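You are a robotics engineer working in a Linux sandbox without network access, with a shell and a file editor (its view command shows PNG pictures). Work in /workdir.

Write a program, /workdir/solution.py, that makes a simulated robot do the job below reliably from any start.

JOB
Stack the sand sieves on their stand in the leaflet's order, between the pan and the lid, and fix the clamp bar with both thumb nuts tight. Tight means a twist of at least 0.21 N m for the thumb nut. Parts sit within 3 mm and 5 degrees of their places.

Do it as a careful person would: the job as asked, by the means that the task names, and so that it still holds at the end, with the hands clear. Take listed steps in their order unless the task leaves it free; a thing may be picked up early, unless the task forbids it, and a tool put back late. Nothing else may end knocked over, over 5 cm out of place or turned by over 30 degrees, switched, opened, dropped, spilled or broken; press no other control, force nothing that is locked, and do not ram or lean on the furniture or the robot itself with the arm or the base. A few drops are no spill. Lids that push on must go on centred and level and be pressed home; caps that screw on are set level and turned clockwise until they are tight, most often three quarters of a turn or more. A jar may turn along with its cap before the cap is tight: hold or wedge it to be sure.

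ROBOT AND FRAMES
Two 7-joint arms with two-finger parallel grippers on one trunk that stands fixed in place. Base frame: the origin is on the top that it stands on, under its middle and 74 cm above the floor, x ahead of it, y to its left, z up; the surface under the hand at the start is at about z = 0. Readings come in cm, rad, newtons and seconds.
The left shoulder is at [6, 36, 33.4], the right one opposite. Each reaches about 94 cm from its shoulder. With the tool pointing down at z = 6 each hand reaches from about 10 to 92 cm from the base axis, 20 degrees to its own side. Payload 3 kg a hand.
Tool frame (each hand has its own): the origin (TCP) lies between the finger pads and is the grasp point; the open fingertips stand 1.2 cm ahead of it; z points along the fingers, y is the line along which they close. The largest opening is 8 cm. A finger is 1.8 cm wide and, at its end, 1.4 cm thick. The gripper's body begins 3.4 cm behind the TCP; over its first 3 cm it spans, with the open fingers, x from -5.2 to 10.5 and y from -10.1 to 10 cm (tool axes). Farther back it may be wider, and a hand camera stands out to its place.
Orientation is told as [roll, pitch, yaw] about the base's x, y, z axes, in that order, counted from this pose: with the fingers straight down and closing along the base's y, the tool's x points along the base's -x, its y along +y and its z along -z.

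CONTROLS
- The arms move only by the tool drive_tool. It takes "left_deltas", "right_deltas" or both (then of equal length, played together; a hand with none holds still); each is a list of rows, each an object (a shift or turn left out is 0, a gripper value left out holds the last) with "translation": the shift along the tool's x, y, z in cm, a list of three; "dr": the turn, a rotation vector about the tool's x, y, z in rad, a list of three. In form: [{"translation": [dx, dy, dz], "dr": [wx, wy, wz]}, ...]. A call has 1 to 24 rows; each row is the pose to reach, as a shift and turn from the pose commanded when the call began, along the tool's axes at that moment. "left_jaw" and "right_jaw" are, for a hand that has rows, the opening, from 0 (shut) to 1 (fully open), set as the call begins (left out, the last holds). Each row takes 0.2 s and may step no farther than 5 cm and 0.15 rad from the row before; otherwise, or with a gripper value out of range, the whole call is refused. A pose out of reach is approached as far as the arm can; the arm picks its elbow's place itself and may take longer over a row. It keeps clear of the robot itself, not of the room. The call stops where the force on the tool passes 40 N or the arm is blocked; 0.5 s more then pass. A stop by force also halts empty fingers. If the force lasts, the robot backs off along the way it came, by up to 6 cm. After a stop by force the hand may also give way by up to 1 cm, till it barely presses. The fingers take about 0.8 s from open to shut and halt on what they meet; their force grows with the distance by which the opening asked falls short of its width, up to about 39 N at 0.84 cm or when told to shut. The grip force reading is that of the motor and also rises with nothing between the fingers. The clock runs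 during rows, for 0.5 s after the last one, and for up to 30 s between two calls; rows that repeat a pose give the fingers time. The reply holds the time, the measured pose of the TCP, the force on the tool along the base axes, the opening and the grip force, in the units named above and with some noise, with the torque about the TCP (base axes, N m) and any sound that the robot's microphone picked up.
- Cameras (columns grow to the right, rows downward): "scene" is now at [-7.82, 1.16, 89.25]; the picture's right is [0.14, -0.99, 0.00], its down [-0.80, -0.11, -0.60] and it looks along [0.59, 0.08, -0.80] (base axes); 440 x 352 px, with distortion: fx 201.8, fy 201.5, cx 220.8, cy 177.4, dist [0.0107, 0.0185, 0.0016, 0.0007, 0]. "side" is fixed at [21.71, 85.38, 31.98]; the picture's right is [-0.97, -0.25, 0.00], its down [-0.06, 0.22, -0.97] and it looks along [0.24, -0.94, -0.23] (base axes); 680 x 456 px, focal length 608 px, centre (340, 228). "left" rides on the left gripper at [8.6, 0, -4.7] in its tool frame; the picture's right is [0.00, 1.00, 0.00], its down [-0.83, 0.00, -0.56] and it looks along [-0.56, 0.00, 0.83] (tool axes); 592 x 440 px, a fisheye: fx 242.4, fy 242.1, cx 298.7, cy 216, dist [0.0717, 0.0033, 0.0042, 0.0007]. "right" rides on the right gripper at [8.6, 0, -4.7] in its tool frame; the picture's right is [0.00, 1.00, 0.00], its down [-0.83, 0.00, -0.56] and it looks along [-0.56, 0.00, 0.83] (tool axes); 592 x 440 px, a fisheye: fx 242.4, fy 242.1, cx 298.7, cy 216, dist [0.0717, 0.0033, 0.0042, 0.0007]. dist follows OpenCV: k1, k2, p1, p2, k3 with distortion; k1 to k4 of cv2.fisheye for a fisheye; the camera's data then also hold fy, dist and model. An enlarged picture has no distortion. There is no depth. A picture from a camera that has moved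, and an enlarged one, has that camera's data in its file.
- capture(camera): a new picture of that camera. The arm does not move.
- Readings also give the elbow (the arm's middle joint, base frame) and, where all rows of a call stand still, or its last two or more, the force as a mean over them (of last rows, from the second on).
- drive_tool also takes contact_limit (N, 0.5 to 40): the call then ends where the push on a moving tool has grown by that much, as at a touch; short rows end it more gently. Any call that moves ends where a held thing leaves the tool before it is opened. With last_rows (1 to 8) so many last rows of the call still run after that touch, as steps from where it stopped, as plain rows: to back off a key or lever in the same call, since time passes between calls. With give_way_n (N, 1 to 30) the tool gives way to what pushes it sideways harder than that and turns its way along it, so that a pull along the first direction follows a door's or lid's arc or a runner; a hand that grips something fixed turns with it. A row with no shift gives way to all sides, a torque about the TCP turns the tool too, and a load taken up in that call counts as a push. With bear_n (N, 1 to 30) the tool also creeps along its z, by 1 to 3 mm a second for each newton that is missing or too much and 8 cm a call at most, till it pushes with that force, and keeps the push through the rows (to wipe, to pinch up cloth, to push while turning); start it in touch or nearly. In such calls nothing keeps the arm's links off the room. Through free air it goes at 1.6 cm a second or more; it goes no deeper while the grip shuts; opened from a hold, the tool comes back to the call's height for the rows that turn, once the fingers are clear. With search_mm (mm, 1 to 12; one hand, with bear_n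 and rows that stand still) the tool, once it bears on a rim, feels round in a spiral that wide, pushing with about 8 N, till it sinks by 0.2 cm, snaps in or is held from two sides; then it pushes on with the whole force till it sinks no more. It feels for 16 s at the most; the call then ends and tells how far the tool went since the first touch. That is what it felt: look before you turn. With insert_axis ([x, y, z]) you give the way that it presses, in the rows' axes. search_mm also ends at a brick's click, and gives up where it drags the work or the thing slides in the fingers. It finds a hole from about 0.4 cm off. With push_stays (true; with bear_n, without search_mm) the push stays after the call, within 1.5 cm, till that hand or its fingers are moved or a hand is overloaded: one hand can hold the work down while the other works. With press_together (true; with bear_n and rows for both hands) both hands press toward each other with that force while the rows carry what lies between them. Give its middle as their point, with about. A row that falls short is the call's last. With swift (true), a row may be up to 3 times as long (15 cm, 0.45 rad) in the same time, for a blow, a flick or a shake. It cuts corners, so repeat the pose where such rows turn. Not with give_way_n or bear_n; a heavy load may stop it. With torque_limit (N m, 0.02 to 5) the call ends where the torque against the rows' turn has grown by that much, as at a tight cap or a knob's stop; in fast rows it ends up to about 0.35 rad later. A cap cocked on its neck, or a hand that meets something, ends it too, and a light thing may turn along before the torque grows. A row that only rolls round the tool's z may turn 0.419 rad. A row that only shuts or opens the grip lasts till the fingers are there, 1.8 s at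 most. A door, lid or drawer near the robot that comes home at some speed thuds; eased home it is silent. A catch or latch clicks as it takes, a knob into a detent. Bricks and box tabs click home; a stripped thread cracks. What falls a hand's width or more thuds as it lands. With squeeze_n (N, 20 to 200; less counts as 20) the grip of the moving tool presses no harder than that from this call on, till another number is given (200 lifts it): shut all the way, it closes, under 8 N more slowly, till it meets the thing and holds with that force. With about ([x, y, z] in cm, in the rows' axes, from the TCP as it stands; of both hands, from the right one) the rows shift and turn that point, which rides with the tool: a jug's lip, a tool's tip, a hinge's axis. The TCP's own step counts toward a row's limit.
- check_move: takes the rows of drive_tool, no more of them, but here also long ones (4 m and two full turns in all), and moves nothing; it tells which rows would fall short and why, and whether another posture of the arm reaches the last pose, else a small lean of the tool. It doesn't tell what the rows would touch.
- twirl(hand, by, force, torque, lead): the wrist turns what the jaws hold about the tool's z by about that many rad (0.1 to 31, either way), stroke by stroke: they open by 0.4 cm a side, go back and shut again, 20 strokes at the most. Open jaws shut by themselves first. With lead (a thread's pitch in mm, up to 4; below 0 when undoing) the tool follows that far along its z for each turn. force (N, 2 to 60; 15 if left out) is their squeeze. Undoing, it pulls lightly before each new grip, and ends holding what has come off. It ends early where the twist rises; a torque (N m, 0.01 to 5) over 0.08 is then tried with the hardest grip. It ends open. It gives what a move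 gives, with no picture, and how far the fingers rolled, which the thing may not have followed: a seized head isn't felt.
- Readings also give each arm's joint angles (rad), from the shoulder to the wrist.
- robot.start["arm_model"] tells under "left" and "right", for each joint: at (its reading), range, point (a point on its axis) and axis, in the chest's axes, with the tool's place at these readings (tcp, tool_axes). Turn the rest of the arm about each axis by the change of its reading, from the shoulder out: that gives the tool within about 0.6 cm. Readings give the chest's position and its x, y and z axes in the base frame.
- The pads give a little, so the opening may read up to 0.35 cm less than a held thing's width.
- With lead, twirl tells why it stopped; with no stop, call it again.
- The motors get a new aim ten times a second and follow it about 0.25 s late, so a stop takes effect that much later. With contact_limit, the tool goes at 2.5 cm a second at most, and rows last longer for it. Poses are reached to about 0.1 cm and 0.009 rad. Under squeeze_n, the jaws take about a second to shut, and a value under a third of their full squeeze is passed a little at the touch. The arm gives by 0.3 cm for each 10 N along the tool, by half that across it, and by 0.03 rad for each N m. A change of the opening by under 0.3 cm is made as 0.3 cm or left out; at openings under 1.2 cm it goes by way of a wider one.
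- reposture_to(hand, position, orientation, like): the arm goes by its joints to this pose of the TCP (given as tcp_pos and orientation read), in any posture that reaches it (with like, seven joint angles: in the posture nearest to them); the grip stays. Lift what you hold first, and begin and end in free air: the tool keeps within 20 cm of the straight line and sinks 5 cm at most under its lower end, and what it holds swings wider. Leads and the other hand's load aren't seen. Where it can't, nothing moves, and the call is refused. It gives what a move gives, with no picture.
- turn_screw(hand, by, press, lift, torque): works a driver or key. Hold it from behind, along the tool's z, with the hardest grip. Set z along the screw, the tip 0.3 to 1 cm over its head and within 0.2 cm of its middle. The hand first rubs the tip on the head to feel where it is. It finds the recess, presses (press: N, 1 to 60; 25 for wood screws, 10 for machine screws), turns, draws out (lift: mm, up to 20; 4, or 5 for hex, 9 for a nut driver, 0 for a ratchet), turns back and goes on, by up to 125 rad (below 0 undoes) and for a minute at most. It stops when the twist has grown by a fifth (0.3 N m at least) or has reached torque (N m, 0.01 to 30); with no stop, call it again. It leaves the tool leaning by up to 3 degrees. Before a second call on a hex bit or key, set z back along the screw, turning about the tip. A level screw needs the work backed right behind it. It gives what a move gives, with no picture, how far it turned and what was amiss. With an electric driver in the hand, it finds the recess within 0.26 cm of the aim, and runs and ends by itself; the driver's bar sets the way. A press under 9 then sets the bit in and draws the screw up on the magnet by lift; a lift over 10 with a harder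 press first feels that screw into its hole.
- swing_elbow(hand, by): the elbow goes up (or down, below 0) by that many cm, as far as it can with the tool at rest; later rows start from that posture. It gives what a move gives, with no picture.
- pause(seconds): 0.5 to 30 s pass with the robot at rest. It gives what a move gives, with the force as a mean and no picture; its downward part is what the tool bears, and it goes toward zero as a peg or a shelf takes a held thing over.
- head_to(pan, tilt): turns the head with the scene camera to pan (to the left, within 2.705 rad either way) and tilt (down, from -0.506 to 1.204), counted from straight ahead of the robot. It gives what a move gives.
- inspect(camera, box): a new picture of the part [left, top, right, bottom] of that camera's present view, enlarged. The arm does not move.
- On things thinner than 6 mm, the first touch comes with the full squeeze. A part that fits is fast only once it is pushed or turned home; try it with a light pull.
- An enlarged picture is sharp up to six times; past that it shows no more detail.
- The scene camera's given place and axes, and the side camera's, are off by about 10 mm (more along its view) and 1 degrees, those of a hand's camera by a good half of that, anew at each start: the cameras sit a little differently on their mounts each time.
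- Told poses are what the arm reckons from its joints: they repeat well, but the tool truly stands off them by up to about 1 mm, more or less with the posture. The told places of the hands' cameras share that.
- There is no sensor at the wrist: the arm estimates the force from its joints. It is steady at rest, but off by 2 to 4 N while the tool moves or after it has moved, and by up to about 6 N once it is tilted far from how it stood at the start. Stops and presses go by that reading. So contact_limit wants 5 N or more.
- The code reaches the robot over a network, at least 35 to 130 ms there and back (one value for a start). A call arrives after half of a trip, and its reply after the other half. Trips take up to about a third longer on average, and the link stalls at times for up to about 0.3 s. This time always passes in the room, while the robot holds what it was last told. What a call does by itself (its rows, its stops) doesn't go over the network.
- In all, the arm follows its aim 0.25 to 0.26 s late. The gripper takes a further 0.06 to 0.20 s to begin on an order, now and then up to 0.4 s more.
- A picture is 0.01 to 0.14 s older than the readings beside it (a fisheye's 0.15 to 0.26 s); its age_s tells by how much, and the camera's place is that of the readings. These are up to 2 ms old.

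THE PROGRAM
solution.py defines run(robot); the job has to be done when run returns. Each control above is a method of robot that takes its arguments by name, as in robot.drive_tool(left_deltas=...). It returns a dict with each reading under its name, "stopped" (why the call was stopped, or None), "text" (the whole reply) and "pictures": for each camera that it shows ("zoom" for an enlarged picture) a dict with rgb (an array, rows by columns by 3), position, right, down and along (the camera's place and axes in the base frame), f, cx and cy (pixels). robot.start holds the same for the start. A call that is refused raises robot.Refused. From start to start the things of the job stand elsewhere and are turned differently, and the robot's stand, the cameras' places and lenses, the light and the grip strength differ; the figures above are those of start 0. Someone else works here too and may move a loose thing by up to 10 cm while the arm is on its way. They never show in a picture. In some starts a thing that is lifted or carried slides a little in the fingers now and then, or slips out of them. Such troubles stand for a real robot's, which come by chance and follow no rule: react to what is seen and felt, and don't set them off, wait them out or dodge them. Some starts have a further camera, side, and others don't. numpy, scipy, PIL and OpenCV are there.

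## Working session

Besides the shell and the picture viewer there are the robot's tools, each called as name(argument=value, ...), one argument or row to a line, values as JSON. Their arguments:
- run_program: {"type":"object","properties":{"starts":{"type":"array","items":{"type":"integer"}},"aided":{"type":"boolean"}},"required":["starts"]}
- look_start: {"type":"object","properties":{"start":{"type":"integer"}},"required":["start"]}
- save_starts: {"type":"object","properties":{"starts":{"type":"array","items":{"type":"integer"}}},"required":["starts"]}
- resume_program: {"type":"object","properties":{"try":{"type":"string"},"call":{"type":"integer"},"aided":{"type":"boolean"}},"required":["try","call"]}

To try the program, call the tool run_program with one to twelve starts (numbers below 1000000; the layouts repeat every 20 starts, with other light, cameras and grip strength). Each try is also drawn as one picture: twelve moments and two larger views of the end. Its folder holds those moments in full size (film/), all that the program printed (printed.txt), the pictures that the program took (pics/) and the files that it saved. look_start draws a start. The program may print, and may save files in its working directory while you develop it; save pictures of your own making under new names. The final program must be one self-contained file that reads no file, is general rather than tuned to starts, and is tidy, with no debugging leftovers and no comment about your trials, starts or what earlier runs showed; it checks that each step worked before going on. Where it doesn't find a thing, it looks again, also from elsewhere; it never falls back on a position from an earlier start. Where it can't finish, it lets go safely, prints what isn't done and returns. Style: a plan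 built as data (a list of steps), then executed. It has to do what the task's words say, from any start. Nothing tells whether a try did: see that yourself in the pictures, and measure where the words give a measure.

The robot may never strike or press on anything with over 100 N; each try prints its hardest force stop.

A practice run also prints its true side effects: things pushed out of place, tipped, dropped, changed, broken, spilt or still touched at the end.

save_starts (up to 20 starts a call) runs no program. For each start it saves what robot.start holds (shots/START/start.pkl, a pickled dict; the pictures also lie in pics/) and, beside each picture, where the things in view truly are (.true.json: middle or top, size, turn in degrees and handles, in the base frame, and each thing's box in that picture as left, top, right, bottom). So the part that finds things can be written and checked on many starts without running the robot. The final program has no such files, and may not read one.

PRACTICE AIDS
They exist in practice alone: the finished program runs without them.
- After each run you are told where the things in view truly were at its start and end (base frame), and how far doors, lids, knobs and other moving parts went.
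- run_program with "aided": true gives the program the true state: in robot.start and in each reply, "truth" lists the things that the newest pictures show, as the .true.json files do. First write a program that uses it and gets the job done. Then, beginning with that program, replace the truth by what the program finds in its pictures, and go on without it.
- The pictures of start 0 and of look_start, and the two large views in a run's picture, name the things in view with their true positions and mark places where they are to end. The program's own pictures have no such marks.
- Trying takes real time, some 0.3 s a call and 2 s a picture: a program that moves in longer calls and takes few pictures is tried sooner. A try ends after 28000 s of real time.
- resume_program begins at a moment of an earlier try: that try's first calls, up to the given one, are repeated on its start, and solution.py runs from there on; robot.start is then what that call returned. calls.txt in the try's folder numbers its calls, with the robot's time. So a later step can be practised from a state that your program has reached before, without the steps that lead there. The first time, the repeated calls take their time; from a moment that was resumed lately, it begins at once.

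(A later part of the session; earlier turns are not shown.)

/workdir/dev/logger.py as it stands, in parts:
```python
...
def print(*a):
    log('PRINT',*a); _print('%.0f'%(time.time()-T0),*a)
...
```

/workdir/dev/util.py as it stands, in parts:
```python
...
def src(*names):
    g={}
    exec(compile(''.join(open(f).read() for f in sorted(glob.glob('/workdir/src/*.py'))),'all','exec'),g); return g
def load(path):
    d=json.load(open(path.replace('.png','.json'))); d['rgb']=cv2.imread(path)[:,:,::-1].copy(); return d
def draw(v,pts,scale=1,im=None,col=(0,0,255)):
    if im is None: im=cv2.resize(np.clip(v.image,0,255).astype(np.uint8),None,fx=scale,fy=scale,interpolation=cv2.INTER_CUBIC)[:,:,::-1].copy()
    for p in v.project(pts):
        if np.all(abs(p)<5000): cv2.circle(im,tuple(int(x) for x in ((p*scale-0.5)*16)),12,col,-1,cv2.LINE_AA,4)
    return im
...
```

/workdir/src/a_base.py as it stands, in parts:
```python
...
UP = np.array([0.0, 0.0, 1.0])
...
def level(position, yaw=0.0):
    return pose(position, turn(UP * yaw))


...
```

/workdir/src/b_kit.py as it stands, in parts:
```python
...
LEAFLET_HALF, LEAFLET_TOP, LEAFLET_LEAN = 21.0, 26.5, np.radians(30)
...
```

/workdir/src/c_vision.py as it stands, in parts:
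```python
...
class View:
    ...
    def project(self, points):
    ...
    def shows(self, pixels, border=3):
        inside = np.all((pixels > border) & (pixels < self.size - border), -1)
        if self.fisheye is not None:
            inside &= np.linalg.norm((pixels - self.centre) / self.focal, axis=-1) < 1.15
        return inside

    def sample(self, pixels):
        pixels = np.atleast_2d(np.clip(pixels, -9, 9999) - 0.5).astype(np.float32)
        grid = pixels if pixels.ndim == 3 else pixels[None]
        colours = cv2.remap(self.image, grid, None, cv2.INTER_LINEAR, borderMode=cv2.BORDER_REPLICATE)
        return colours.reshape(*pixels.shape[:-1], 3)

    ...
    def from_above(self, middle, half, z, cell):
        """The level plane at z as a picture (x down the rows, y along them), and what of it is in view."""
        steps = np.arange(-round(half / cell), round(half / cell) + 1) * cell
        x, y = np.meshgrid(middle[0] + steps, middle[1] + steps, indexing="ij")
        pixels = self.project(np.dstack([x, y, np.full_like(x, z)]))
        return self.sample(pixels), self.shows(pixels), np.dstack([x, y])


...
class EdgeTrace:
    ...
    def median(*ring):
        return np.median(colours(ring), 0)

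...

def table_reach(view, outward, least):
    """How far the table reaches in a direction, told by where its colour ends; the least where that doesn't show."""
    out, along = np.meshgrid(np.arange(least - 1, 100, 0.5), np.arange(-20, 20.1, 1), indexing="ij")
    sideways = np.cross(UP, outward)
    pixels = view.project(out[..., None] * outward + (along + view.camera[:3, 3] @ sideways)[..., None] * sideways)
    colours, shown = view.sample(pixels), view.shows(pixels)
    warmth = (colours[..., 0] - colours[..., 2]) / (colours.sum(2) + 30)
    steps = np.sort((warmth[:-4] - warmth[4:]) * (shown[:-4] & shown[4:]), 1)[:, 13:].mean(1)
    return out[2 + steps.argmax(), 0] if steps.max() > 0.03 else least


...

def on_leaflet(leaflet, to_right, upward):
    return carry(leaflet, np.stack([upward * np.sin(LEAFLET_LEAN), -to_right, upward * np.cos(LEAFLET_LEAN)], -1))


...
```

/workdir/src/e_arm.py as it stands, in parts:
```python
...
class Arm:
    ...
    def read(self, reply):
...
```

```bash
cd /workdir && sed -n 300,600p src/f_job.py; cat src/g_plan.py
```

```text
        arm.glide(grasp)
        if not self.look_closely(arm, part, 0.8) or apart(part.pose, grasp) > 0.7:
            raise Trouble(f"the {kind.name} is not between the fingers")
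        arm.glide(shifted(arm.aim, (part.pose - arm.tool)[:3, 3] - UP * kind.grip_depth))
        arm.set_jaws(0, 5)
        if not arm.grips(kind):
            shut_to = arm.opening
            arm.set_jaws(kind.grip_width + JAW_ROOM)
            raise Trouble(f"the fingers shut to {shut_to} cm on the {kind.name}")
        inside = np.linalg.inv(arm.tool) @ part.pose
        yaw = yaw_of(FINGERS_DOWN @ inside[:3, :3])
        yaw -= wrap(yaw, np.pi) if kind is BAR else 0
        self.loose.remove(part)
        arm.held, part.in_hand = part, pose(inside[:3, 3] * [1, 0, 1], FINGERS_DOWN @ turn(UP * yaw))
        self.back_out(arm)
        return arm

    def let_go(self, arm):
        """Opens the fingers, lifts them off the part and notes where it lies."""
        part, arm.held = arm.held, None
        part.pose = arm.tool @ part.in_hand
        arm.set_jaws(part.kind.grip_width + 1.2)
        arm.glide(shifted(arm.aim, UP * min(5, arm.way_out[-1][2, 3] - arm.aim[2, 3])))
        if not self.look_closely(arm, part, 1.0):
            raise Trouble(f"the {part.kind.name} is not seen where it was set down")
        self.loose.append(part)

    def put_back(self, arm):
        """Sets the held part down where it was picked up."""
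        self.back_out(arm)
        way = self.way_home
        joints, cost = self.plan_way(arm, way)
        if not np.isfinite(cost):
            raise Trouble(f"the {arm.held.kind.name} can't be taken back")
        self.follow(arm, joints, way)
        arm.way_out.append(arm.aim)
        home = shifted(way[-1], UP * arm.held.kind.grip_depth)
        arm.glide(self.aligned(arm, home, self.misfit(arm, home)[2], yaw_of(arm.tool @ arm.held.in_hand)), None)
        arm.drive(shifted(arm.aim, -UP * (self.misfit(arm, home)[2] + 0.3)), step=0.4, contact_limit=7)
        self.let_go(arm)

    # ---- setting down on the stand

    def look_at_held(self, arm, view=None):
        """Measures how the part sits in the fingers."""
        part = arm.held
        part.pose = arm.tool @ part.in_hand
        view = view or arm.look(part.outline(), part.kind.radius + 0.8)
        place = find_held(view, part.kind, arm.tool, part.in_hand, arm.posts()) if arm.grips(part.kind) else None
        if place is None:
            raise Trouble(f"the {part.kind.name} is not seen in the fingers")
        part.pose, part.in_hand = place, np.linalg.inv(arm.tool) @ place

    def look_at_stand(self, arm):
        guess = self.room.stand
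        view = arm.look(carry(guess, 2 * UP), 7.5)
        stack = [(*guess[:2, 3], PAN.radius + 0.1, 0, self.stack_top())] if self.stack else []
        stand, agreement = fit_stand(view, guess, stack, 0, WIDE_REACHES)
        if agreement < 0.55:
            raise Trouble("the stand is not where it was")
        self.room.stand = stand

    def look_at_studs(self, arm, sides):
        """Measures the stand anew by these studs, from either side of the held part, which would hide them."""
        over, guesses = arm.aim, carry(self.room.stand, [[side * ROD_OFFSET, 0, STUD_TOP] for side in sides])
        sightings = [[] for _ in sides]
        for aside in (over @ pose([0, y, 0]) for y in (-6.5, 6.5)):
            if arm.can_drive(aside):
                arm.glide(aside, None)
                for guess, seen in zip(guesses, sightings):
                    view = arm.look(guess, 1.5)
                    stud = find_stud(view, guess)
                    seen += [] if stud is None else [(view.camera[:3, 3], stud)]
        arm.glide(over, None)
        if not all(sightings):
            raise Trouble("a stud is not where it was")
        studs = np.array([crossing(seen, STUD_TOP) for seen in sightings])
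        twist = angle_about(UP, guesses[1] - guesses[0], studs[1] - studs[0]) if len(sides) > 1 else 0
        self.room.stand = nudged(self.room.stand, [*(studs - guesses).mean(0)[:2], 0, 0, 0, twist])

    def hover(self, arm, seat, kind):
        """Brings the hand over a seat, with a sieve's labels facing as the leaflet shows them where it can."""
        options = []
        for way in self.ways_to_seat(seat, kind):
            joints, cost = self.plan_way(arm, way)
            if np.isfinite(cost):
                if kind is NUT:
                    cost += 3 * max(0, STARTING_ROLL + 0.3 - arm.chain.roll_room(joints))
                elif arm.held.label_seen:
                    cost += 2 * abs(wrap(yaw_of(way[-1] @ arm.held.in_hand) - yaw_of(seat), np.pi))
                options.append((cost, joints, way[0]))
        if not options:
            raise Trouble(f"the {arm.side} hand can't get over the {kind.name}'s place")
        self.travel(arm, *min(options, key=lambda option: option[0])[1:])

    def misfit(self, arm, seat):
        """The held part's offset from its seat."""
        return (arm.tool @ arm.held.in_hand - seat)[:3, 3]

    def aligned(self, arm, seat, lift, yaw=None):
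        """The aim that puts the held part level and so far over the seat, allowing for how the arm lags its aim."""
        place = arm.tool @ arm.held.in_hand
        twist = np.cross(place[:3, 2], UP)
        if arm.held.kind is BAR and yaw is None:
            twist += UP * wrap(yaw_of(seat) - yaw_of(place), np.pi)
        shift = seat[:3, 3] + UP * lift - turn(twist) @ (place - arm.tool)[:3, 3] - arm.tool[:3, 3]
        return nudged(arm.aim, np.r_[shift, twist])

    def check_grip(self, arm, view=None):
        """Looks at the held part, and takes it back if the hand would have to lean too far to set it level."""
        self.look_at_held(arm, view)
        kind, swivel = arm.held.kind, tilt_of(arm.held.in_hand)
        depth = max(STUD_TOP - self.seat()[2, 3], 2.5)
        if swivel > (0.04 if kind is NUT else max(0.4 / depth, 0.035)):
            self.put_back(arm)
            raise Trouble(f"the {kind.name} swivelled in the fingers by {np.degrees(swivel):.0f} degrees")

    def bring(self):
        """Has a hand hold the part in work level over its seat."""
        kind = self.wanted[0]
        arm = self.busy_arm() if self.busy_arm().held else self.pick_up(kind)
        self.hover(arm, self.seat(), kind)
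        if kind is BAR or kind is NUT:
            self.look_at_studs(arm, self.stud_sides if kind is BAR else [self.stud_sides[-self.wanted.count(NUT)]])
        else:
            self.look_at_stand(arm)
        self.check_grip(arm)
        arm.glide(self.aligned(arm, self.seat(), self.misfit(arm, self.seat())[2]), None)
        arm.way_out.append(arm.aim)
        return arm

    def sight_seat(self, arm):
        """Lowers the held part, and measures it and the rim that is to take it in one view."""
        seat, part = self.seat(), arm.held
        arm.glide(self.aligned(arm, seat, 4))
        view = arm.look([seat[:3, 3] + 4 * UP, seat[:3, 3] - part.kind.rise * UP], 3.8)
        self.check_grip(arm, view)
        top = part.pose[2, 3]
        hidden = hiding([*arm.posts(), *rod_posts(self.room.stand), (*part.pose[:2, 3], 2.85, top - 2.8, top)])
        below, place = self.stack[-1] if self.stack else None, at_height(seat, self.stack_top() if self.stack else 0)
        for edges, reaches in ((below.edges if below else RING, WIDE_REACHES), (below.fine_edges if below else RING, FINE_REACHES)):
            place, agreement = fit(view, edges, below.tint if below else GREY, place, np.array([0.3, 0.3, 0.02, 0, 0, 0]),
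                                   reaches, hidden)
        offset = (place - seat)[:3, 3] * [1, 1, 0]
        say('  sight', part.in_hand[:3, 3], '%.1f' % np.degrees(tilt_of(part.in_hand)), offset[:2], '%.2f' % agreement)
        distance = np.linalg.norm(offset)
        return shifted(seat, offset * (1 - PLAY / distance)) if agreement > 0.5 and PLAY < distance < 0.6 else seat

    def lower_onto(self, arm, seat, lift):
        """Lines the held part up so far over the seat and lowers it, feeling for the way in if it is caught."""
        for more in (0.9, 0.5, 0.2, 0):
            arm.glide(self.aligned(arm, seat, lift + more))
        say('  homed', self.misfit(arm, seat))
        arm.drive(shifted(arm.aim, -UP * (self.misfit(arm, seat)[2] + 0.4)), step=0.2, contact_limit=7)
        say('  touch', self.misfit(arm, seat), arm.force)
        if self.misfit(arm, seat)[2] > SEATED:
            arm.press(9, search_mm=4)
            say('  search', self.misfit(arm, seat), arm.force)
        if self.misfit(arm, seat)[2] > SEATED or not arm.grips(arm.held.kind):
            raise Trouble(f"the {arm.held.kind.name} did not go down onto its seat")

    def lies_at(self, seat, within):
        return next((part for part in self.loose
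                     if part.kind is self.wanted[0] and np.linalg.norm((part.pose - seat)[:3, 3]) < within), None)

    def stack_next(self):
        """Sets the next part on the stack, unless it sits there already."""
        def seated():
            part = self.lies_at(self.seat(), 1)
            if part: say('  after', part.kind.name, (part.pose - self.seat())[:3, 3], '%.1f' % np.degrees(tilt_of(part.pose)))
            return (part and apart(part.pose, self.seat()) < SEATED + 0.05 and tilt_of(part.pose) < SEATED_TILT
                    and abs((part.pose - self.seat())[2, 3]) < SEATED and part)

        kind = self.wanted[0]
        if not seated():
            arm = self.bring()
            if kind is BAR:
                self.lower_onto(arm, self.seat(), 2.7)
            else:
                self.lower_onto(arm, self.sight_seat(arm), 0.85)
            if np.linalg.norm(self.misfit(arm, self.seat())[:2]) > 0.15:
                arm.drive(self.aligned(arm, self.seat(), self.misfit(arm, self.seat())[2]), step=0.1, contact_limit=8)
            self.let_go(arm)
        part = seated()
        if not part:
            raise Trouble(f"the {kind.name} does not sit square on the stand")
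        self.loose.remove(part)
        self.stack.append(self.wanted.pop(0))

    # ---- the thumb nuts

    def start_nut(self):
        """Sets a nut on the next stud and turns it onto the thread."""
        arm = self.bring()
        self.lower_onto(arm, at_height(self.seat(), STUD_TOP + NUT.rise - LEAD_IN), LEAD_IN + 0.3)
        nut, arm.held = arm.held, None
        try:
            arm.press(6, STARTING_ROLL, about=[nut.in_hand[0, 3], 0, 0])
        finally:
            nut.pose = arm.tool @ nut.in_hand
            arm.set_jaws(NUT.grip_width + 1.3)
        return nut

    def centre_on_nut(self, arm, seat, guess):
        """Puts the open fingers round the nut on a stud and gives its pose."""
        nut = Part(NUT, guess)
        if not self.look_closely(arm, nut, 1.2) or apart(nut.pose, seat) > 1.5:
            raise Trouble("no nut is seen on the stud")
        say('  nut', (nut.pose - seat)[:3, 3], (np.linalg.inv(arm.tool) @ nut.pose)[:3, 3], '%.1f' % np.degrees(tilt_of(nut.pose)))
        upright = downward(nut.pose[:3, 3], yaw_of(arm.aim))
        if arm.tool[2, 3] > nut.pose[2, 3] + 1:
            arm.glide(at_height(upright, arm.aim[2, 3]))
            arm.way_out.append(arm.aim)
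            arm.glide(upright)
            return self.centre_on_nut(arm, seat, nut.pose)
        for _ in range(3):
            if np.linalg.norm((nut.pose - arm.tool)[:3, 3]) > 0.05:
                arm.glide(nudged(arm.aim, np.r_[(nut.pose - arm.tool)[:3, 3], np.cross(arm.tool[:3, 2], -UP)]))
        arm.way_out = [at_height(arm.aim, HOVER)]
        return nut.pose

    def tighten(self, number, nut=None):
        """Turns the nut on a stud until it lies on the bar and takes the torque."""
        seat, arm = self.nut_seat(number), self.busy_arm()
        if apart(arm.tool, seat) > 1.5 or not arm.way_out:
            arm = min(self.arms, key=lambda arm: min(self.plan_way(arm, way)[1] for way in self.ways_to_seat(seat, NUT)))
            self.hover(arm, seat, NUT)
            arm.set_jaws(NUT.grip_width + 1.3, 1)
        guess, tight, torque = nut.pose if nut else seat, False, SURELY_TIGHT
        for _ in range(9):
            high = (self.centre_on_nut(arm, seat, guess) - seat)[2, 3]
            if tight and high < SEATED:
                return self.back_out(arm)
            tight = arm.twirl(2 * np.pi * max(high, 0) / THREAD_PITCH + 4, torque)
            say('  twirl', tight, '%.2f' % high, torque)
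            guess, torque = level(arm.tool[:3, 3]), TIGHT if high < 0.1 else SURELY_TIGHT
        raise Trouble("the nut does not come tight on the bar")

    def screw_on_next(self):
        nut = self.lies_at(self.seat(), 1.5)
        if nut:
            self.loose.remove(nut)
        self.tighten(2 - self.wanted.count(NUT), nut or self.start_nut())
        self.wanted.pop(0)

    # ---- troubles

    def recover(self):
        """Frees the hands after a trouble and looks anew at the stand, and on it for the part in work."""
        for arm in self.arms:
            arm.wait(1.0)
            if arm.held and not arm.grips(arm.held.kind):
                arm.held = None
            self.back_out(arm)
        if self.room.stand is not None:
            self.loose.clear()
            self.search_stand()
            if self.wanted and not self.busy_arm().held:
                part = Part(self.wanted[0], shifted(self.seat(), 0.3 * UP))
                if self.look_closely(self.busy_arm(), part, 2.0):
                    self.loose.append(part)

    def give_up(self):
        for arm in self.arms:
            with suppress(Trouble, self.robot.Refused):
                if arm.held:
                    self.put_back(arm)
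        with suppress(Trouble, self.robot.Refused):
            self.clear_hands()


# ---------------------------------------------------------------- the plan

ATTEMPTS = 5


@dataclass
class Step:
    goal: str
    action: object
    arguments: tuple = ()


PLAN = [
    Step("get the hands out of the way", Job.clear_hands),
    Step("read the leaflet", Job.study_leaflet),
    Step("find the stand", Job.search_stand),
    Step("calibrate the left hand's camera", Job.calibrate_camera, ("left",)),
    Step("calibrate the right hand's camera", Job.calibrate_camera, ("right",)),
    Step("set the pan on the stand", Job.stack_next),
    *[Step(f"stack the leaflet's sieve no. {number + 1}", Job.stack_next) for number in range(len(SIEVES))],
    Step("put on the lid", Job.stack_next),
    Step("lay the clamp bar over the studs", Job.stack_next),
    Step("screw on the first thumb nut", Job.screw_on_next),
    Step("see where the stand is now", Job.search_stand),
    Step("screw on the second thumb nut", Job.screw_on_next),
    Step("make sure that the first thumb nut is still tight", Job.tighten, (0,)),
    Step("take the hands clear", Job.clear_hands),
]


def carry_out(job, step):
    """Does a step, with a fresh look after each trouble; tells whether it worked."""
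    for attempt in range(ATTEMPTS):
        try:
            if attempt:
                job.recover()
            step.action(job, *step.arguments)
            return True
        except (Trouble, job.robot.Refused) as trouble:
            print(f"Trouble in '{step.goal}': {trouble}")
    return False


def run(robot):
    job = Job(robot)
    for done, step in enumerate(PLAN):
        if not carry_out(job, step):
            job.give_up()
            print("Not done: " + "; ".join(step.goal for step in PLAN[done:]))
            return
    print("The sieves are stacked and clamped.")
```

View /workdir/runs/029_start3/pics/008_right.png

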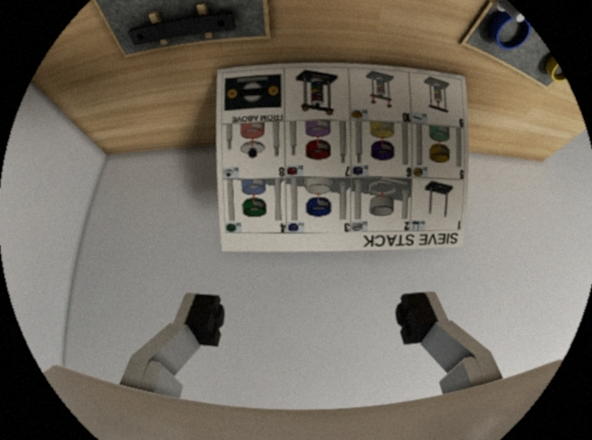

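```bash
cd /workdir && cat dev/util.py && cat dev/base.py | head -20 && ls runs/029_start3 runs/029_start3/pics && cat runs/029_start3/log.txt | cut -c1-260 && cat runs/029_start3/pics/008_right.json
```

```text
import json,glob,time,pickle,sys
import numpy as np, cv2
np.set_printoptions(precision=2,suppress=True,linewidth=200)
def src(*names):
    g={}
    exec(compile(''.join(open(f).read() for f in sorted(glob.glob('/workdir/src/*.py'))),'all','exec'),g); return g
def load(path):
    d=json.load(open(path.replace('.png','.json'))); d['rgb']=cv2.imread(path)[:,:,::-1].copy(); return d
def draw(v,pts,scale=1,im=None,col=(0,0,255)):
    if im is None: im=cv2.resize(np.clip(v.image,0,255).astype(np.uint8),None,fx=scale,fy=scale,interpolation=cv2.INTER_CUBIC)[:,:,::-1].copy()
    for p in v.project(pts):
        if np.all(abs(p)<5000): cv2.circle(im,tuple(int(x) for x in ((p*scale-0.5)*16)),12,col,-1,cv2.LINE_AA,4)
    return im
def sheet(ims,cols,path):
    h=max(i.shape[0] for i in ims); w=max(i.shape[1] for i in ims)
    W=np.zeros((h*((len(ims)+cols-1)//cols),w*cols,3),np.uint8)
    for k,i in enumerate(ims): W[h*(k//cols):h*(k//cols)+i.shape[0],w*(k%cols):w*(k%cols)+i.shape[1]]=i
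    cv2.imwrite(path,W)
import gzip
def snapof(path): return pickle.load(gzip.open(path))
CAM_IN_TOOL=None
def tool_of(g,v,start,side):
    lens=g['View'](start['pictures'][side]); 
    from scipy.spatial.transform import Rotation
    t0=g['pose'](start[side+'_tcp_pos'],Rotation.from_euler('xyz',start[side+'_orientation']).as_matrix()@g['FINGERS_DOWN'])
    return lens,t0
def overlay(g,v,edges,place,tint,hidden=None,reach=0.08):
    im=(255*(np.clip(v.image,0,255)/255)**0.6).astype(np.uint8)[:,:,::-1].copy()
    tr=g['EdgeTrace'](v,edges,place,tint,reach,hidden)
    draw(v,g['carry'](place,edges[:,:3]),im=im,col=(255,255,255))
    m=np.abs(tr.misses(place))
    for p,e in zip(tr.pixels,m): cv2.circle(im,tuple(int(x) for x in ((p-0.5)*16)),30,(0,255,0) if e<max(0.7,0.035*tr.scale) else (0,0,255),-1,cv2.LINE_AA,4)
    return im
import numpy as np, cv2, pickle, time
from scipy.spatial.transform import Rotation as Rot
np.set_printoptions(precision=3,suppress=True,linewidth=200)
R0=np.diag([-1.,1.,-1.])
def rot_of(o): return Rot.from_euler('xyz',o).as_matrix()@R0
def ori(roll=0,pitch=0,yaw=0): return rot_of(np.radians([roll,pitch,yaw]))
class Arm:
    def __init__(s,robot,name):
        s.r=robot; s.n=name; s.sync(robot.start)
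    def sync(s,rep):
        s.rep=rep; s.p=np.array(rep[s.n+'_tcp_pos'],float); s.R=rot_of(rep[s.n+'_orientation']); s.q=np.array(rep[s.n+'_joint angles'])
    def go(s,p,R=None,jaw=None,step=4.0,say=False,**kw):
        p=np.array(p,float); R=s.R if R is None else R
        while True:
            d=s.R.T@(p-s.p); w=Rot.from_matrix(s.R.T@R).as_rotvec()
            n=max(1,int(np.ceil(max(np.linalg.norm(d)/step,np.linalg.norm(w)/0.14))))
            m=min(n,24)
            rows=[{'translation':list(d*(i+1)/n),'dr':list(w*(i+1)/n)} for i in range(m)]
            a={s.n+'_deltas':rows}
            if jaw is not None: a[s.n+'_jaw']=jaw
runs/029_start3:
calls.txt
film
film.png
log.txt
pics
printed.txt
snap_1.pkl.gz
solution.py

runs/029_start3/pics:
000_left.json
000_left.png
000_right.json
000_right.png
000_scene.json
000_scene.png
000_side.json
000_side.png
008_right.json
008_right.png
016_right.json
016_right.png
023_right.json
023_right.png
030_right.json
030_right.png
038_right.json
038_right.png
0 STEP 0 get the hands out of the way
1 1 drive_tool {'left_deltas': ([-0.01, 0.0, -7.39], [0.0, 0.0, 0.0], 3)} -> t1.2 p[56.11, 30.47, 35.48] o[0.0, -0.002, 0.0] q[ 0.07 -0.15  0.04  2.18  0.01  1.11  0.1 ] F[-0.8, 0.2, -2.4] T[-0.07, -0.08, -0.08] w8.0 ["left joints allow a turn about the tool's
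2 2 drive_tool {'right_deltas': ([0.0, 0.0, -6.59], [0.0, 0.0, 0.0], 3)} -> t2.3 p[59.82, -11.01, 35.53] o[0.0, 0.0, 0.0] q[ 0.33  0.12  0.11  1.85 -0.01  1.17  0.45] F[0.4, -1.8, -0.9] T[0.23, 0.06, -0.08] w8.0 ["right joints allow a turn about the tool's z o
4 3 reposture_to {'hand': 'left', 'position': [36.0, 46.0, 50.0], 'orientation': [0.0, 0.0, -0.0], 'like': [-0.14, -0.76, -0.12, 2.31, -0.08, 1.58, -0.23]} -> t4.2 p[35.98, 46.0, 50.03] o[-0.002, -0.005, 0.0] q[-0.14 -0.76 -0.12  2.31 -0.08  1.58 -0.23] F[0.9,
5 4 reposture_to {'hand': 'right', 'position': [36.0, -46.0, 50.0], 'orientation': [0.0, 0.0, -0.0], 'like': [-0.14, -0.76, -0.12, 2.31, -0.08, 1.58, -0.23]} -> t6.6 p[35.97, -46.05, 49.99] o[-0.002, -0.002, 0.0] q[-0.14 -0.76 -0.12  2.31 -0.08  1.58 -0.23] F[
5 SNAP 1 call 4
5 STEP 1 read the leaflet
8 5 reposture_to {'hand': 'right', 'position': [40.0, -6.0, 36.0], 'orientation': [0.0, -0.6, -0.0], 'like': [0.24, -0.58, 0.56, 2.65, -0.22, 0.56, 0.95]} -> t8.9 p[39.99, -6.02, 36.01] o[0.0, -0.604, -0.002] q[ 0.22 -0.58  0.58  2.65 -0.21  0.56  0.95] F[0.2,
9 6 pause {'seconds': 0.5} ->  []
10 7 capture {'camera': 'right'} ->  
13 8 reposture_to {'hand': 'right', 'position': [40.0, -22.0, 36.0], 'orientation': [0.0, -0.6, -0.0], 'like': [0.85, -0.93, -0.4, 2.88, -0.91, 0.79, 1.07]} -> t13.6 p[40.51, -19.43, 38.69] o[-0.026, -0.644, -0.016] q[ 0.66 -0.84 -0.12  2.82 -0.7   0.72  1.02]
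13 PRINT Trouble in 'read the leaflet': the right arm stopped at [ 40.5 -19.4  38.7]: stopped (right hand): the arm was blocked (forearm on something outside); the commanded pose is now the measured one
15 9 pause {'seconds': 1.0} ->  ['hardest press of base, trunk or arm so far: 105 N', 'stops so far: 1']
16 10 pause {'seconds': 1.0} ->  ['hardest press of base, trunk or arm so far: 105 N', 'stops so far: 1']
18 11 reposture_to {'hand': 'right', 'position': [40.0, -6.0, 36.0], 'orientation': [0.0, -0.6, -0.0], 'like': [0.6, -0.49, 0.21, 2.63, -0.56, 0.64, 1.19]} -> t18.2 p[40.03, -5.96, 35.97] o[0.002, -0.602, -0.002] q[ 0.57 -0.5   0.23  2.63 -0.54  0.63  1.19] F[
19 12 pause {'seconds': 0.5} ->  ['hardest press of base, trunk or arm so far: 105 N', 'stops so far: 1']
20 13 capture {'camera': 'right'} ->  
22 14 reposture_to {'hand': 'right', 'position': [40.0, -22.0, 36.0], 'orientation': [0.0, -0.6, -0.0], 'like': [0.89, -0.94, -0.43, 2.88, -0.94, 0.82, 1.09]} -> t21.6 p[40.83, -18.09, 37.69] o[-0.038, -0.641, 0.002] q[ 0.78 -0.79 -0.2   2.8  -0.82  0.75  1.12
22 PRINT Trouble in 'read the leaflet': the right arm stopped at [ 40.8 -18.1  37.7]: stopped (right hand): the arm was blocked (forearm on something outside); the commanded pose is now the measured one
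24 15 pause {'seconds': 1.0} ->  ['the right forearm leant on something, up to 14 N', 'hardest press of base, trunk or arm so far: 105 N', 'stops so far: 2']
25 16 pause {'seconds': 1.0} ->  ['the right forearm leant on something, up to 5 N', 'hardest press of base, trunk or arm so far: 105 N', 'stops so far: 2']
27 17 reposture_to {'hand': 'right', 'position': [40.0, -6.0, 36.0], 'orientation': [0.0, -0.6, -0.0], 'like': [0.6, -0.49, 0.21, 2.63, -0.56, 0.64, 1.19]} -> t26.2 p[40.0, -5.99, 35.91] o[-0.002, -0.597, -0.002] q[ 0.57 -0.5   0.23  2.63 -0.54  0.63  1.18] F[
27 18 pause {'seconds': 0.5} ->  ['hardest press of base, trunk or arm so far: 105 N', 'stops so far: 2']
29 19 capture {'camera': 'right'} ->  
31 20 reposture_to {'hand': 'right', 'position': [40.0, -22.0, 36.0], 'orientation': [0.0, -0.6, -0.0], 'like': [0.89, -0.94, -0.43, 2.88, -0.94, 0.82, 1.09]} -> t29.6 p[40.81, -18.08, 37.71] o[-0.033, -0.637, -0.004] q[ 0.78 -0.79 -0.21  2.8  -0.81  0.75  1.1
31 PRINT Trouble in 'read the leaflet': the right arm stopped at [ 40.8 -18.1  37.7]: stopped (right hand): the arm was blocked (forearm on something outside); the commanded pose is now the measured one
32 21 pause {'seconds': 1.0} ->  ['the right forearm leant on something, up to 15 N', 'hardest press of base, trunk or arm so far: 105 N', 'stops so far: 3']
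34 22 pause {'seconds': 1.0} ->  ['the right forearm leant on something, up to 6 N', 'hardest press of base, trunk or arm so far: 105 N', 'stops so far: 3']
35 23 reposture_to {'hand': 'right', 'position': [40.0, -6.0, 36.0], 'orientation': [0.0, -0.6, -0.0], 'like': [0.6, -0.49, 0.21, 2.63, -0.56, 0.64, 1.19]} -> t34.2 p[40.03, -5.99, 35.97] o[-0.002, -0.598, 0.0] q[ 0.57 -0.5   0.23  2.63 -0.54  0.64  1.18] F[-0
36 24 pause {'seconds': 0.5} ->  ['hardest press of base, trunk or arm so far: 105 N', 'stops so far: 3']
38 25 capture {'camera': 'right'} ->  
40 26 reposture_to {'hand': 'right', 'position': [40.0, -22.0, 36.0], 'orientation': [0.0, -0.6, -0.0], 'like': [0.89, -0.94, -0.43, 2.88, -0.94, 0.82, 1.09]} -> t38.4 p[40.95, -18.25, 37.68] o[-0.04, -0.639, -0.004] q[ 0.74 -0.78 -0.17  2.8  -0.79  0.73  1.1 
40 PRINT Trouble in 'read the leaflet': the right arm stopped at [ 41.  -18.2  37.7]: stopped (right hand): the arm was blocked (forearm on something outside); the commanded pose is now the measured one
42 27 pause {'seconds': 1.0} ->  ['hardest press of base, trunk or arm so far: 162 N', 'stops so far: 4']
43 28 pause {'seconds': 1.0} ->  ['hardest press of base, trunk or arm so far: 162 N', 'stops so far: 4']
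44 29 reposture_to {'hand': 'right', 'position': [40.0, -6.0, 36.0], 'orientation': [0.0, -0.6, -0.0], 'like': [0.6, -0.49, 0.21, 2.63, -0.56, 0.64, 1.19]} -> t42.9 p[39.98, -5.94, 36.0] o[-0.005, -0.602, 0.003] q[ 0.57 -0.5   0.23  2.63 -0.55  0.64  1.18] F[-
45 30 pause {'seconds': 0.5} ->  ['hardest press of base, trunk or arm so far: 162 N', 'stops so far: 4']
46 31 capture {'camera': 'right'} ->  
49 32 reposture_to {'hand': 'right', 'position': [40.0, -22.0, 36.0], 'orientation': [0.0, -0.6, -0.0], 'like': [0.89, -0.94, -0.43, 2.88, -0.94, 0.82, 1.09]} -> t47.6 p[40.89, -18.24, 37.62] o[-0.037, -0.637, -0.002] q[ 0.73 -0.78 -0.17  2.8  -0.78  0.72  1.0
49 PRINT Trouble in 'read the leaflet': the right arm stopped at [ 40.9 -18.2  37.6]: stopped (right hand): the arm was blocked (forearm on something outside); the commanded pose is now the measured one
51 33 reposture_to {'hand': 'right', 'position': [36.0, -46.0, 50.0], 'orientation': [0.0, 0.0, -0.0], 'like': [-0.14, -0.76, -0.12, 2.31, -0.08, 1.58, -0.23]} -> t50.2 p[35.94, -46.04, 50.01] o[0.0, -0.003, 0.0] q[-0.14 -0.76 -0.12  2.31 -0.08  1.58 -0.23] F[
51 PRINT Not done from 1 read the leaflet
{"position": [30.25, -6.0, 35.02], "right": [-0.0007, 1.0, -0.0004], "down": [0.3597, 0.0006, 0.9331], "along": [0.9331, 0.0005, -0.3597], "f": 242.4, "cx": 298.7, "cy": 216.0, "fy": 242.1, "dist": [0.0717, 0.0033, 0.0042, 0.0007], "model": "fisheye", "age_s": 0.212}
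```

```bash
cd /workdir && cat > dev/t_leaf.py <<'EOF'
from util import *
g=src()
import sys
for p in sys.argv[1:]:
    v=g['View'](load(p))
    leaf,score=g['find_leaflet'](v)
    print(p,leaf[:3,3],np.degrees(g['yaw_of'](leaf)),score,g['read_leaflet'](v,leaf))
    colours,shown,places=v.from_above((50,0),55,0.2,0.25)
    sat=g['hue_and_saturation'](colours)[1]
    print(np.median(colours.mean(2)[shown]))
    patch=np.mgrid[-2:2.01:0.1,-1.6:1.61:0.1]
    pts=np.vstack([g['on_leaflet'](leaf,a+patch[0][::40,::32],b+patch[1][::40,::32]).reshape(-1,3) for a,b in g['LEAFLET_SIEVE_CELLS']]+[g['on_leaflet'](leaf,np.array([-21,21,21,-21.]),np.array([0,0,30,30.]))])
    im=draw(v,pts,2)
    cv2.imwrite('/workdir/view/leaf.png',np.hstack([im,cv2.resize(np.dstack([sat*255]*3).astype(np.uint8),(880,880))]))
EOF
cd dev && python3 t_leaf.py ../runs/029_start3/pics/008_right.png
```

```text
../runs/029_start3/pics/008_right.png [ 74.75 -55.     0.  ] 0.0 0.98802394 None
101.004486
```

View /workdir/view/leaf.png

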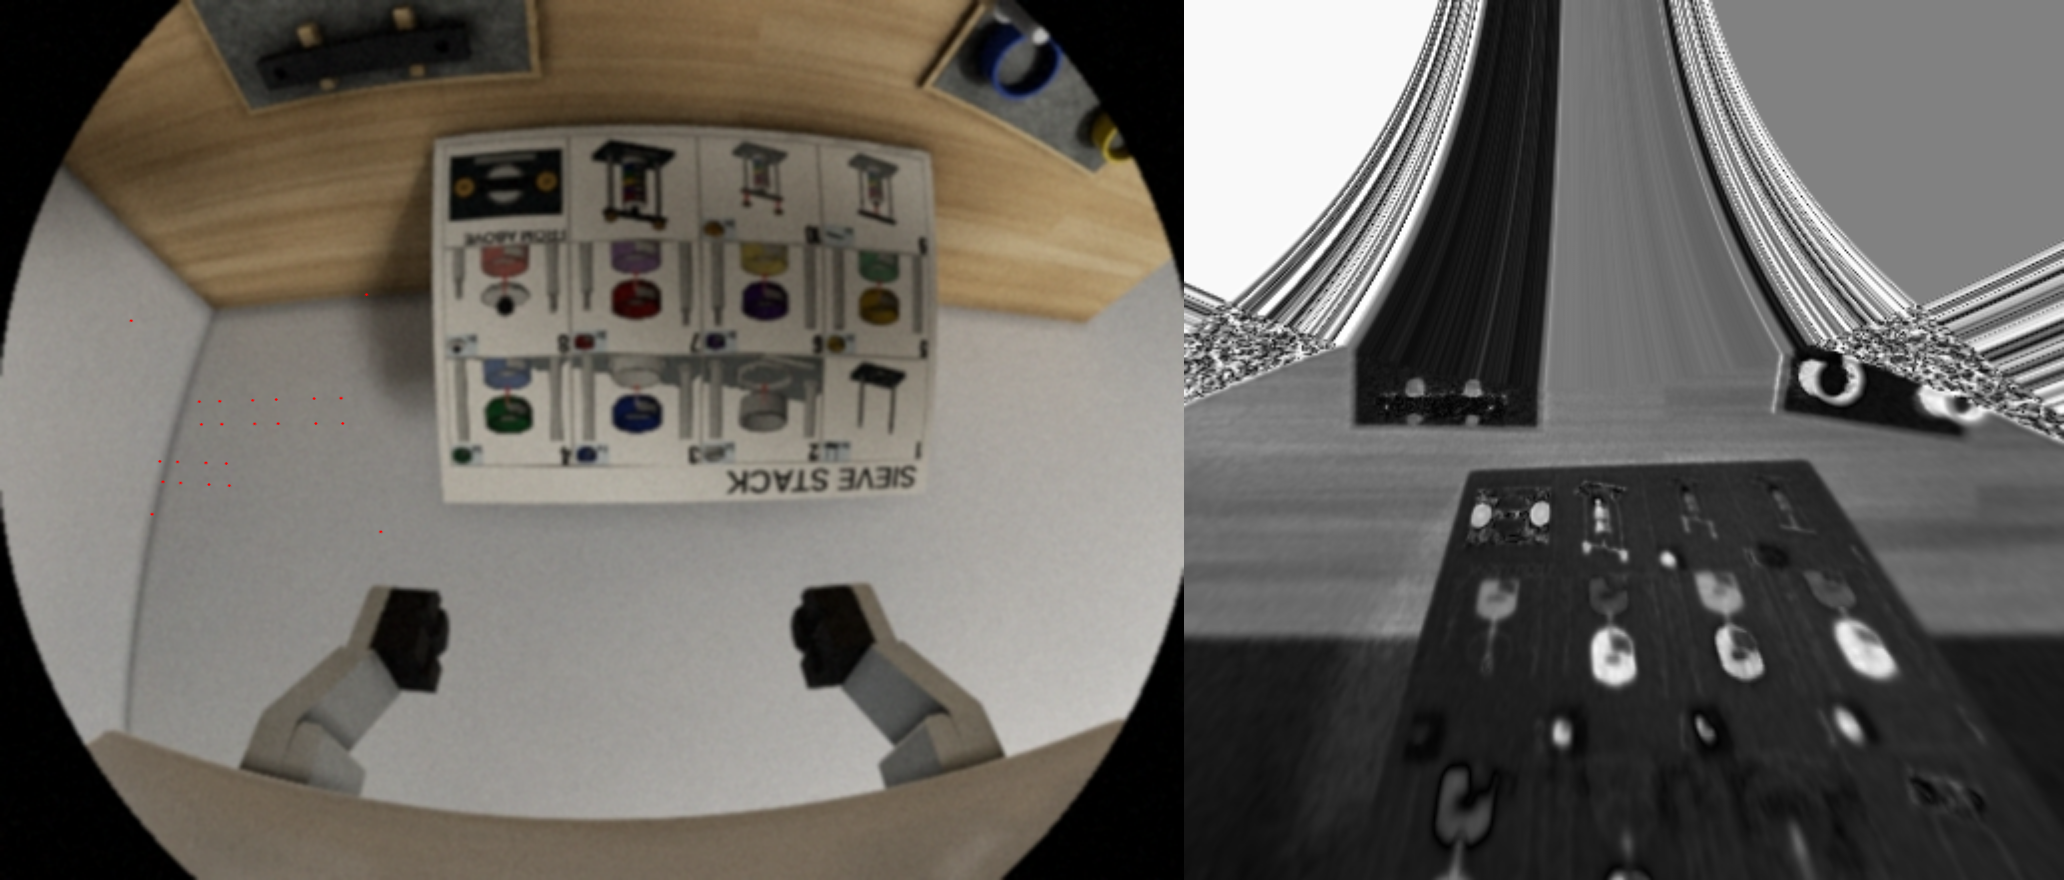

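```bash
cd /workdir && python3 - <<'EOF'
import re
p='src/c_vision.py'; s=open(p).read()
old=s[s.index('def table_reach'):s.index('def on_leaflet')]
new='''def warmth(colours):
    """High for the table's wood, low for paper and walls."""
    return (colours[..., 0] - colours[..., 2]) / (colours.sum(-1) + 30)


def table_reach(view, outward, least):
    """How far the table reaches in a direction, told by where its colour ends; the least where that doesn't show."""
    out, along = np.meshgrid(np.arange(least - 1, 100, 0.5), np.arange(-20, 20.1, 1), indexing="ij")
    sideways = np.cross(UP, outward)
    pixels = view.project(out[..., None] * outward + (along + view.camera[:3, 3] @ sideways)[..., None] * sideways)
    warm, shown = warmth(view.sample(pixels)), view.shows(pixels)
    steps = np.sort((warm[:-4] - warm[4:]) * (shown[:-4] & shown[4:]), 1)[:, 13:].mean(1)
    return out[2 + steps.argmax(), 0] if steps.max() > 0.03 else least


def find_leaflet(view):
    """The middle of the leaflet's lower edge, with x pointing behind it, and how it stands out from the table."""
    cell, reach = 0.25, 100
    colours, shown, places = view.from_above((55, 0), 55, 0.2, cell)
    warm = np.float32(warmth(colours))
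    x, y = (np.mgrid[-reach:reach + 1, -reach:reach + 1] * cell)

    def mean(image, region):
        return cv2.filter2D(image, -1, np.float32(region / region.sum()), borderType=cv2.BORDER_CONSTANT)

    best = (None, -1.0)
    for yaw in np.radians(np.arange(-30, 30.1, 1)):
        behind, aside = x * np.cos(yaw) + y * np.sin(yaw), y * np.cos(yaw) - x * np.sin(yaw)
        strip, within = np.abs(behind - 0.4) < 0.4, np.abs(aside) < LEAFLET_HALF
        ends = [mean(warm, strip & (np.abs(side * aside - LEAFLET_HALF - 1) < 1))
                - mean(warm, strip & (np.abs(side * aside - LEAFLET_HALF + 1) < 1)) for side in (-1, 1)]
        front = mean(warm, within & (np.abs(behind + 0.4) < 0.4)) - mean(warm, within & strip)
        scores = (np.min([front, *ends], 0) + front + sum(ends)) / 4 * (mean(np.float32(shown), strip) > 0.99)
        if scores.max() > best[1]:
            best = (level([*places[np.unravel_index(scores.argmax(), scores.shape)], 0], yaw), scores.max())
    return best


'''
s=s.replace(old,new); open(p,'w').write(s)
EOF
cat > dev/t_leaf.py <<'EOF'
from util import *
g=src()
ims=[]
for p in sorted(glob.glob('/workdir/runs/*/pics/*_right.json')):
    d=json.load(open(p))
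    if d['along'][0]<0.8: continue
    v=g['View'](load(p.replace('.json','.png')))
    t=time.process_time()
    leaf,score=g['find_leaflet'](v)
    print(p[14:],leaf[:3,3],np.degrees(g['yaw_of'](leaf)),score,g['read_leaflet'](v,leaf),'%.1f'%(time.process_time()-t))
EOF
cd dev && python3 t_leaf.py; grep -h -A12 -i leaflet ../shots/3/pics/*scene.true.json | head -30
```

```text
003_start0/pics/013_right.json [86.75 -4.    0.  ] 20.0 0.14014998 None 2.6
010_start0/pics/060_right.json [66.75 -5.75  0.  ] -21.0 0.10978833 None 2.6
012_start0/pics/008_right.json [53.   1.5  0. ] 14.999999999999998 0.11246672 None 2.5
029_start2/pics/008_right.json [75.   15.75  0.  ] 5.0 0.10563498 None 2.6
029_start3/pics/008_right.json [ 75. -25.   0.] 0.0 0.11388705 None 2.6
029_start3/pics/016_right.json [68.    9.75  0.  ] -25.999999999999996 0.11142115 None 2.5
029_start3/pics/023_right.json [ 74.75 -24.75   0.  ] -2.0 0.1127222 None 2.6
029_start3/pics/030_right.json [ 74.75 -25.     0.  ] 0.0 0.11137234 None 2.6
029_start3/pics/038_right.json [ 75. -25.   0.] 0.0 0.11627547 None 2.7
{"time_s": 0.0, "things": [{"name": "sieve stand", "centre": [34.0, 2.2, 9.6], "size": [16.5, 10.0, 19.2], "yaw": -92.0, "tilt": 0, "foot_top_z": [0.0, 19.2], "box": [206, 163, 236, 190]}, {"name": "sieve pan", "centre": [28.6, -16.3, 2.1], "size": [5.5, 5.5, 2.4], "yaw": 134.0, "tilt": 0, "foot_top_z": [0.9, 3.3], "box": [247, 185, 258, 195]}, {"name": "blue sieve", "centre": [41.0, 23.3, 2.2], "size": [5.5, 5.5, 2.6], "yaw": -99.0, "tilt": 0, "foot_top_z": [0.9, 3.6], "box": [182, 163, 193, 172]}, {"name": "green sieve", "centre": [30.4, 39.6, 2.2], "size": [5.5, 5.5, 2.6], "yaw": -99.0, "tilt": 0, "foot_top_z": [0.9, 3.6], "box": [151, 176, 162, 186]}, {"name": "yellow sieve", "centre": [43.3, 38.1, 2.2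], "size": [5.5, 5.5, 2.6], "yaw": -99.0, "tilt": 0, "foot_top_z": [0.9, 3.6], "box": [160, 158, 169, 166]}, {"name": "purple sieve", "centre": [28.3, 25.8, 2.2], "size": [5.5, 5.5, 2.6], "yaw": -99.0, "tilt": 0, "foot_top_z": [0.9, 3.6], "box": [175, 181, 185, 191]}, {"name": "red sieve", "centre": [36.3, 31.6, 2.2], "size": [5.5, 5.5, 2.6], "yaw": -99.0, "tilt": 0, "foot_top_z": [0.9, 3.6], "box": [168, 168, 178, 177]}, {"name": "sieve lid", "centre": [30.1, -28.4, 2.3], "size": [5.5, 5.5, 2.8], "yaw": -91.0, "tilt": 0, "foot_top_z": [0.9, 3.7], "box": [269, 185, 279, 195]}, {"name": "clamp bar", "centre": [44.2, -22.6, 2.3], "size": [15.2, 2.4, 1.3], "yaw": -91.0, "tilt": 0, "foot_top_z": [1.6, 2.9], "box": [251, 164, 276, 170]}, {"name": "thumb nut", "centre": [37.5, -18.0, 1.7], "size": [2.9, 2.9, 1.6], "yaw": -91.0, "tilt": 0, "foot_top_z": [0.9, 2.5], "box": [253, 174, 258, 179]}, {"name": "thumb nut", "centre": [35.6, -28.6, 1.7], "size": [2.9, 2.9, 1.6], "yaw": -3.0, "tilt": 0, "foot_top_z": [0.9, 2.5], "box": [271, 178, 276, 184]}, {"name": "sieve leaflet", "centre": [62.3, 1.5, 13.3], "size": [42.0, 19.3, 26.5], "yaw": -88.0, "tilt": 0, "foot_top_z": [0.0, 26.5], "box": [189, 105, 264, 157]}, {"name": "sieve board", "centre": [36.3, 31.6, 0.5], "size": [24.0, 24.0, 0.9], "yaw": -99.0, "tilt": 0, "foot_top_z": [0.0, 0.9], "box": [146, 155, 198, 197]}, {"name": "clamp board", "centre": [36.2, -22.5, 1.0], "size": [24.0, 24.0, 1.9], "yaw": -91.0, "tilt": 0, "foot_top_z": [0.0, 1.9], "box": [242, 162, 284, 202]}]}
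```

```bash
cd /workdir/dev && cat > /tmp/t.py <<'EOF'
import sys; sys.path.insert(0,'/workdir/dev')
from util import *
g=src()
v=g['View'](load('/workdir/runs/029_start3/pics/008_right.png'))
colours, shown, places = v.from_above((55, 0), 55, 0.2, 0.25)
w=g['warmth'](colours)
cv2.imwrite('/workdir/view/leaf.png',np.hstack([cv2.resize(np.clip(w*900,0,255).astype(np.uint8),None,fx=2,fy=2),cv2.resize(shown.astype(np.uint8)*255,None,fx=2,fy=2)]))
print(w[200:230:2,220], places[200:230:2,220,0])
print(w[213,120:150], places[213,120:150,1])
EOF
python3 /tmp/t.py
```

```text
[0.18 0.2  0.19 0.18 0.18 0.19 0.16 0.06 0.06 0.06 0.06 0.05 0.07 0.03 0.04] [50.  50.5 51.  51.5 52.  52.5 53.  53.5 54.  54.5 55.  55.5 56.  56.5 57. ]
[0.18 0.18 0.18 0.17 0.17 0.17 0.17 0.18 0.17 0.17 0.17 0.17 0.17 0.18 0.17 0.17 0.17 0.17 0.17 0.17 0.17 0.18 0.17 0.18 0.17 0.18 0.18 0.18 0.17 0.18] [-25.   -24.75 -24.5  -24.25 -24.   -23.75 -23.5  -23.25 -23.   -22.75 -22.5  -22.25 -22.   -21.75 -21.5  -21.25 -21.   -20.75 -20.5  -20.25 -20.   -19.75 -19.5  -19.25 -19.   -18.75 -18.5  -18.25
 -18.   -17.75]
```

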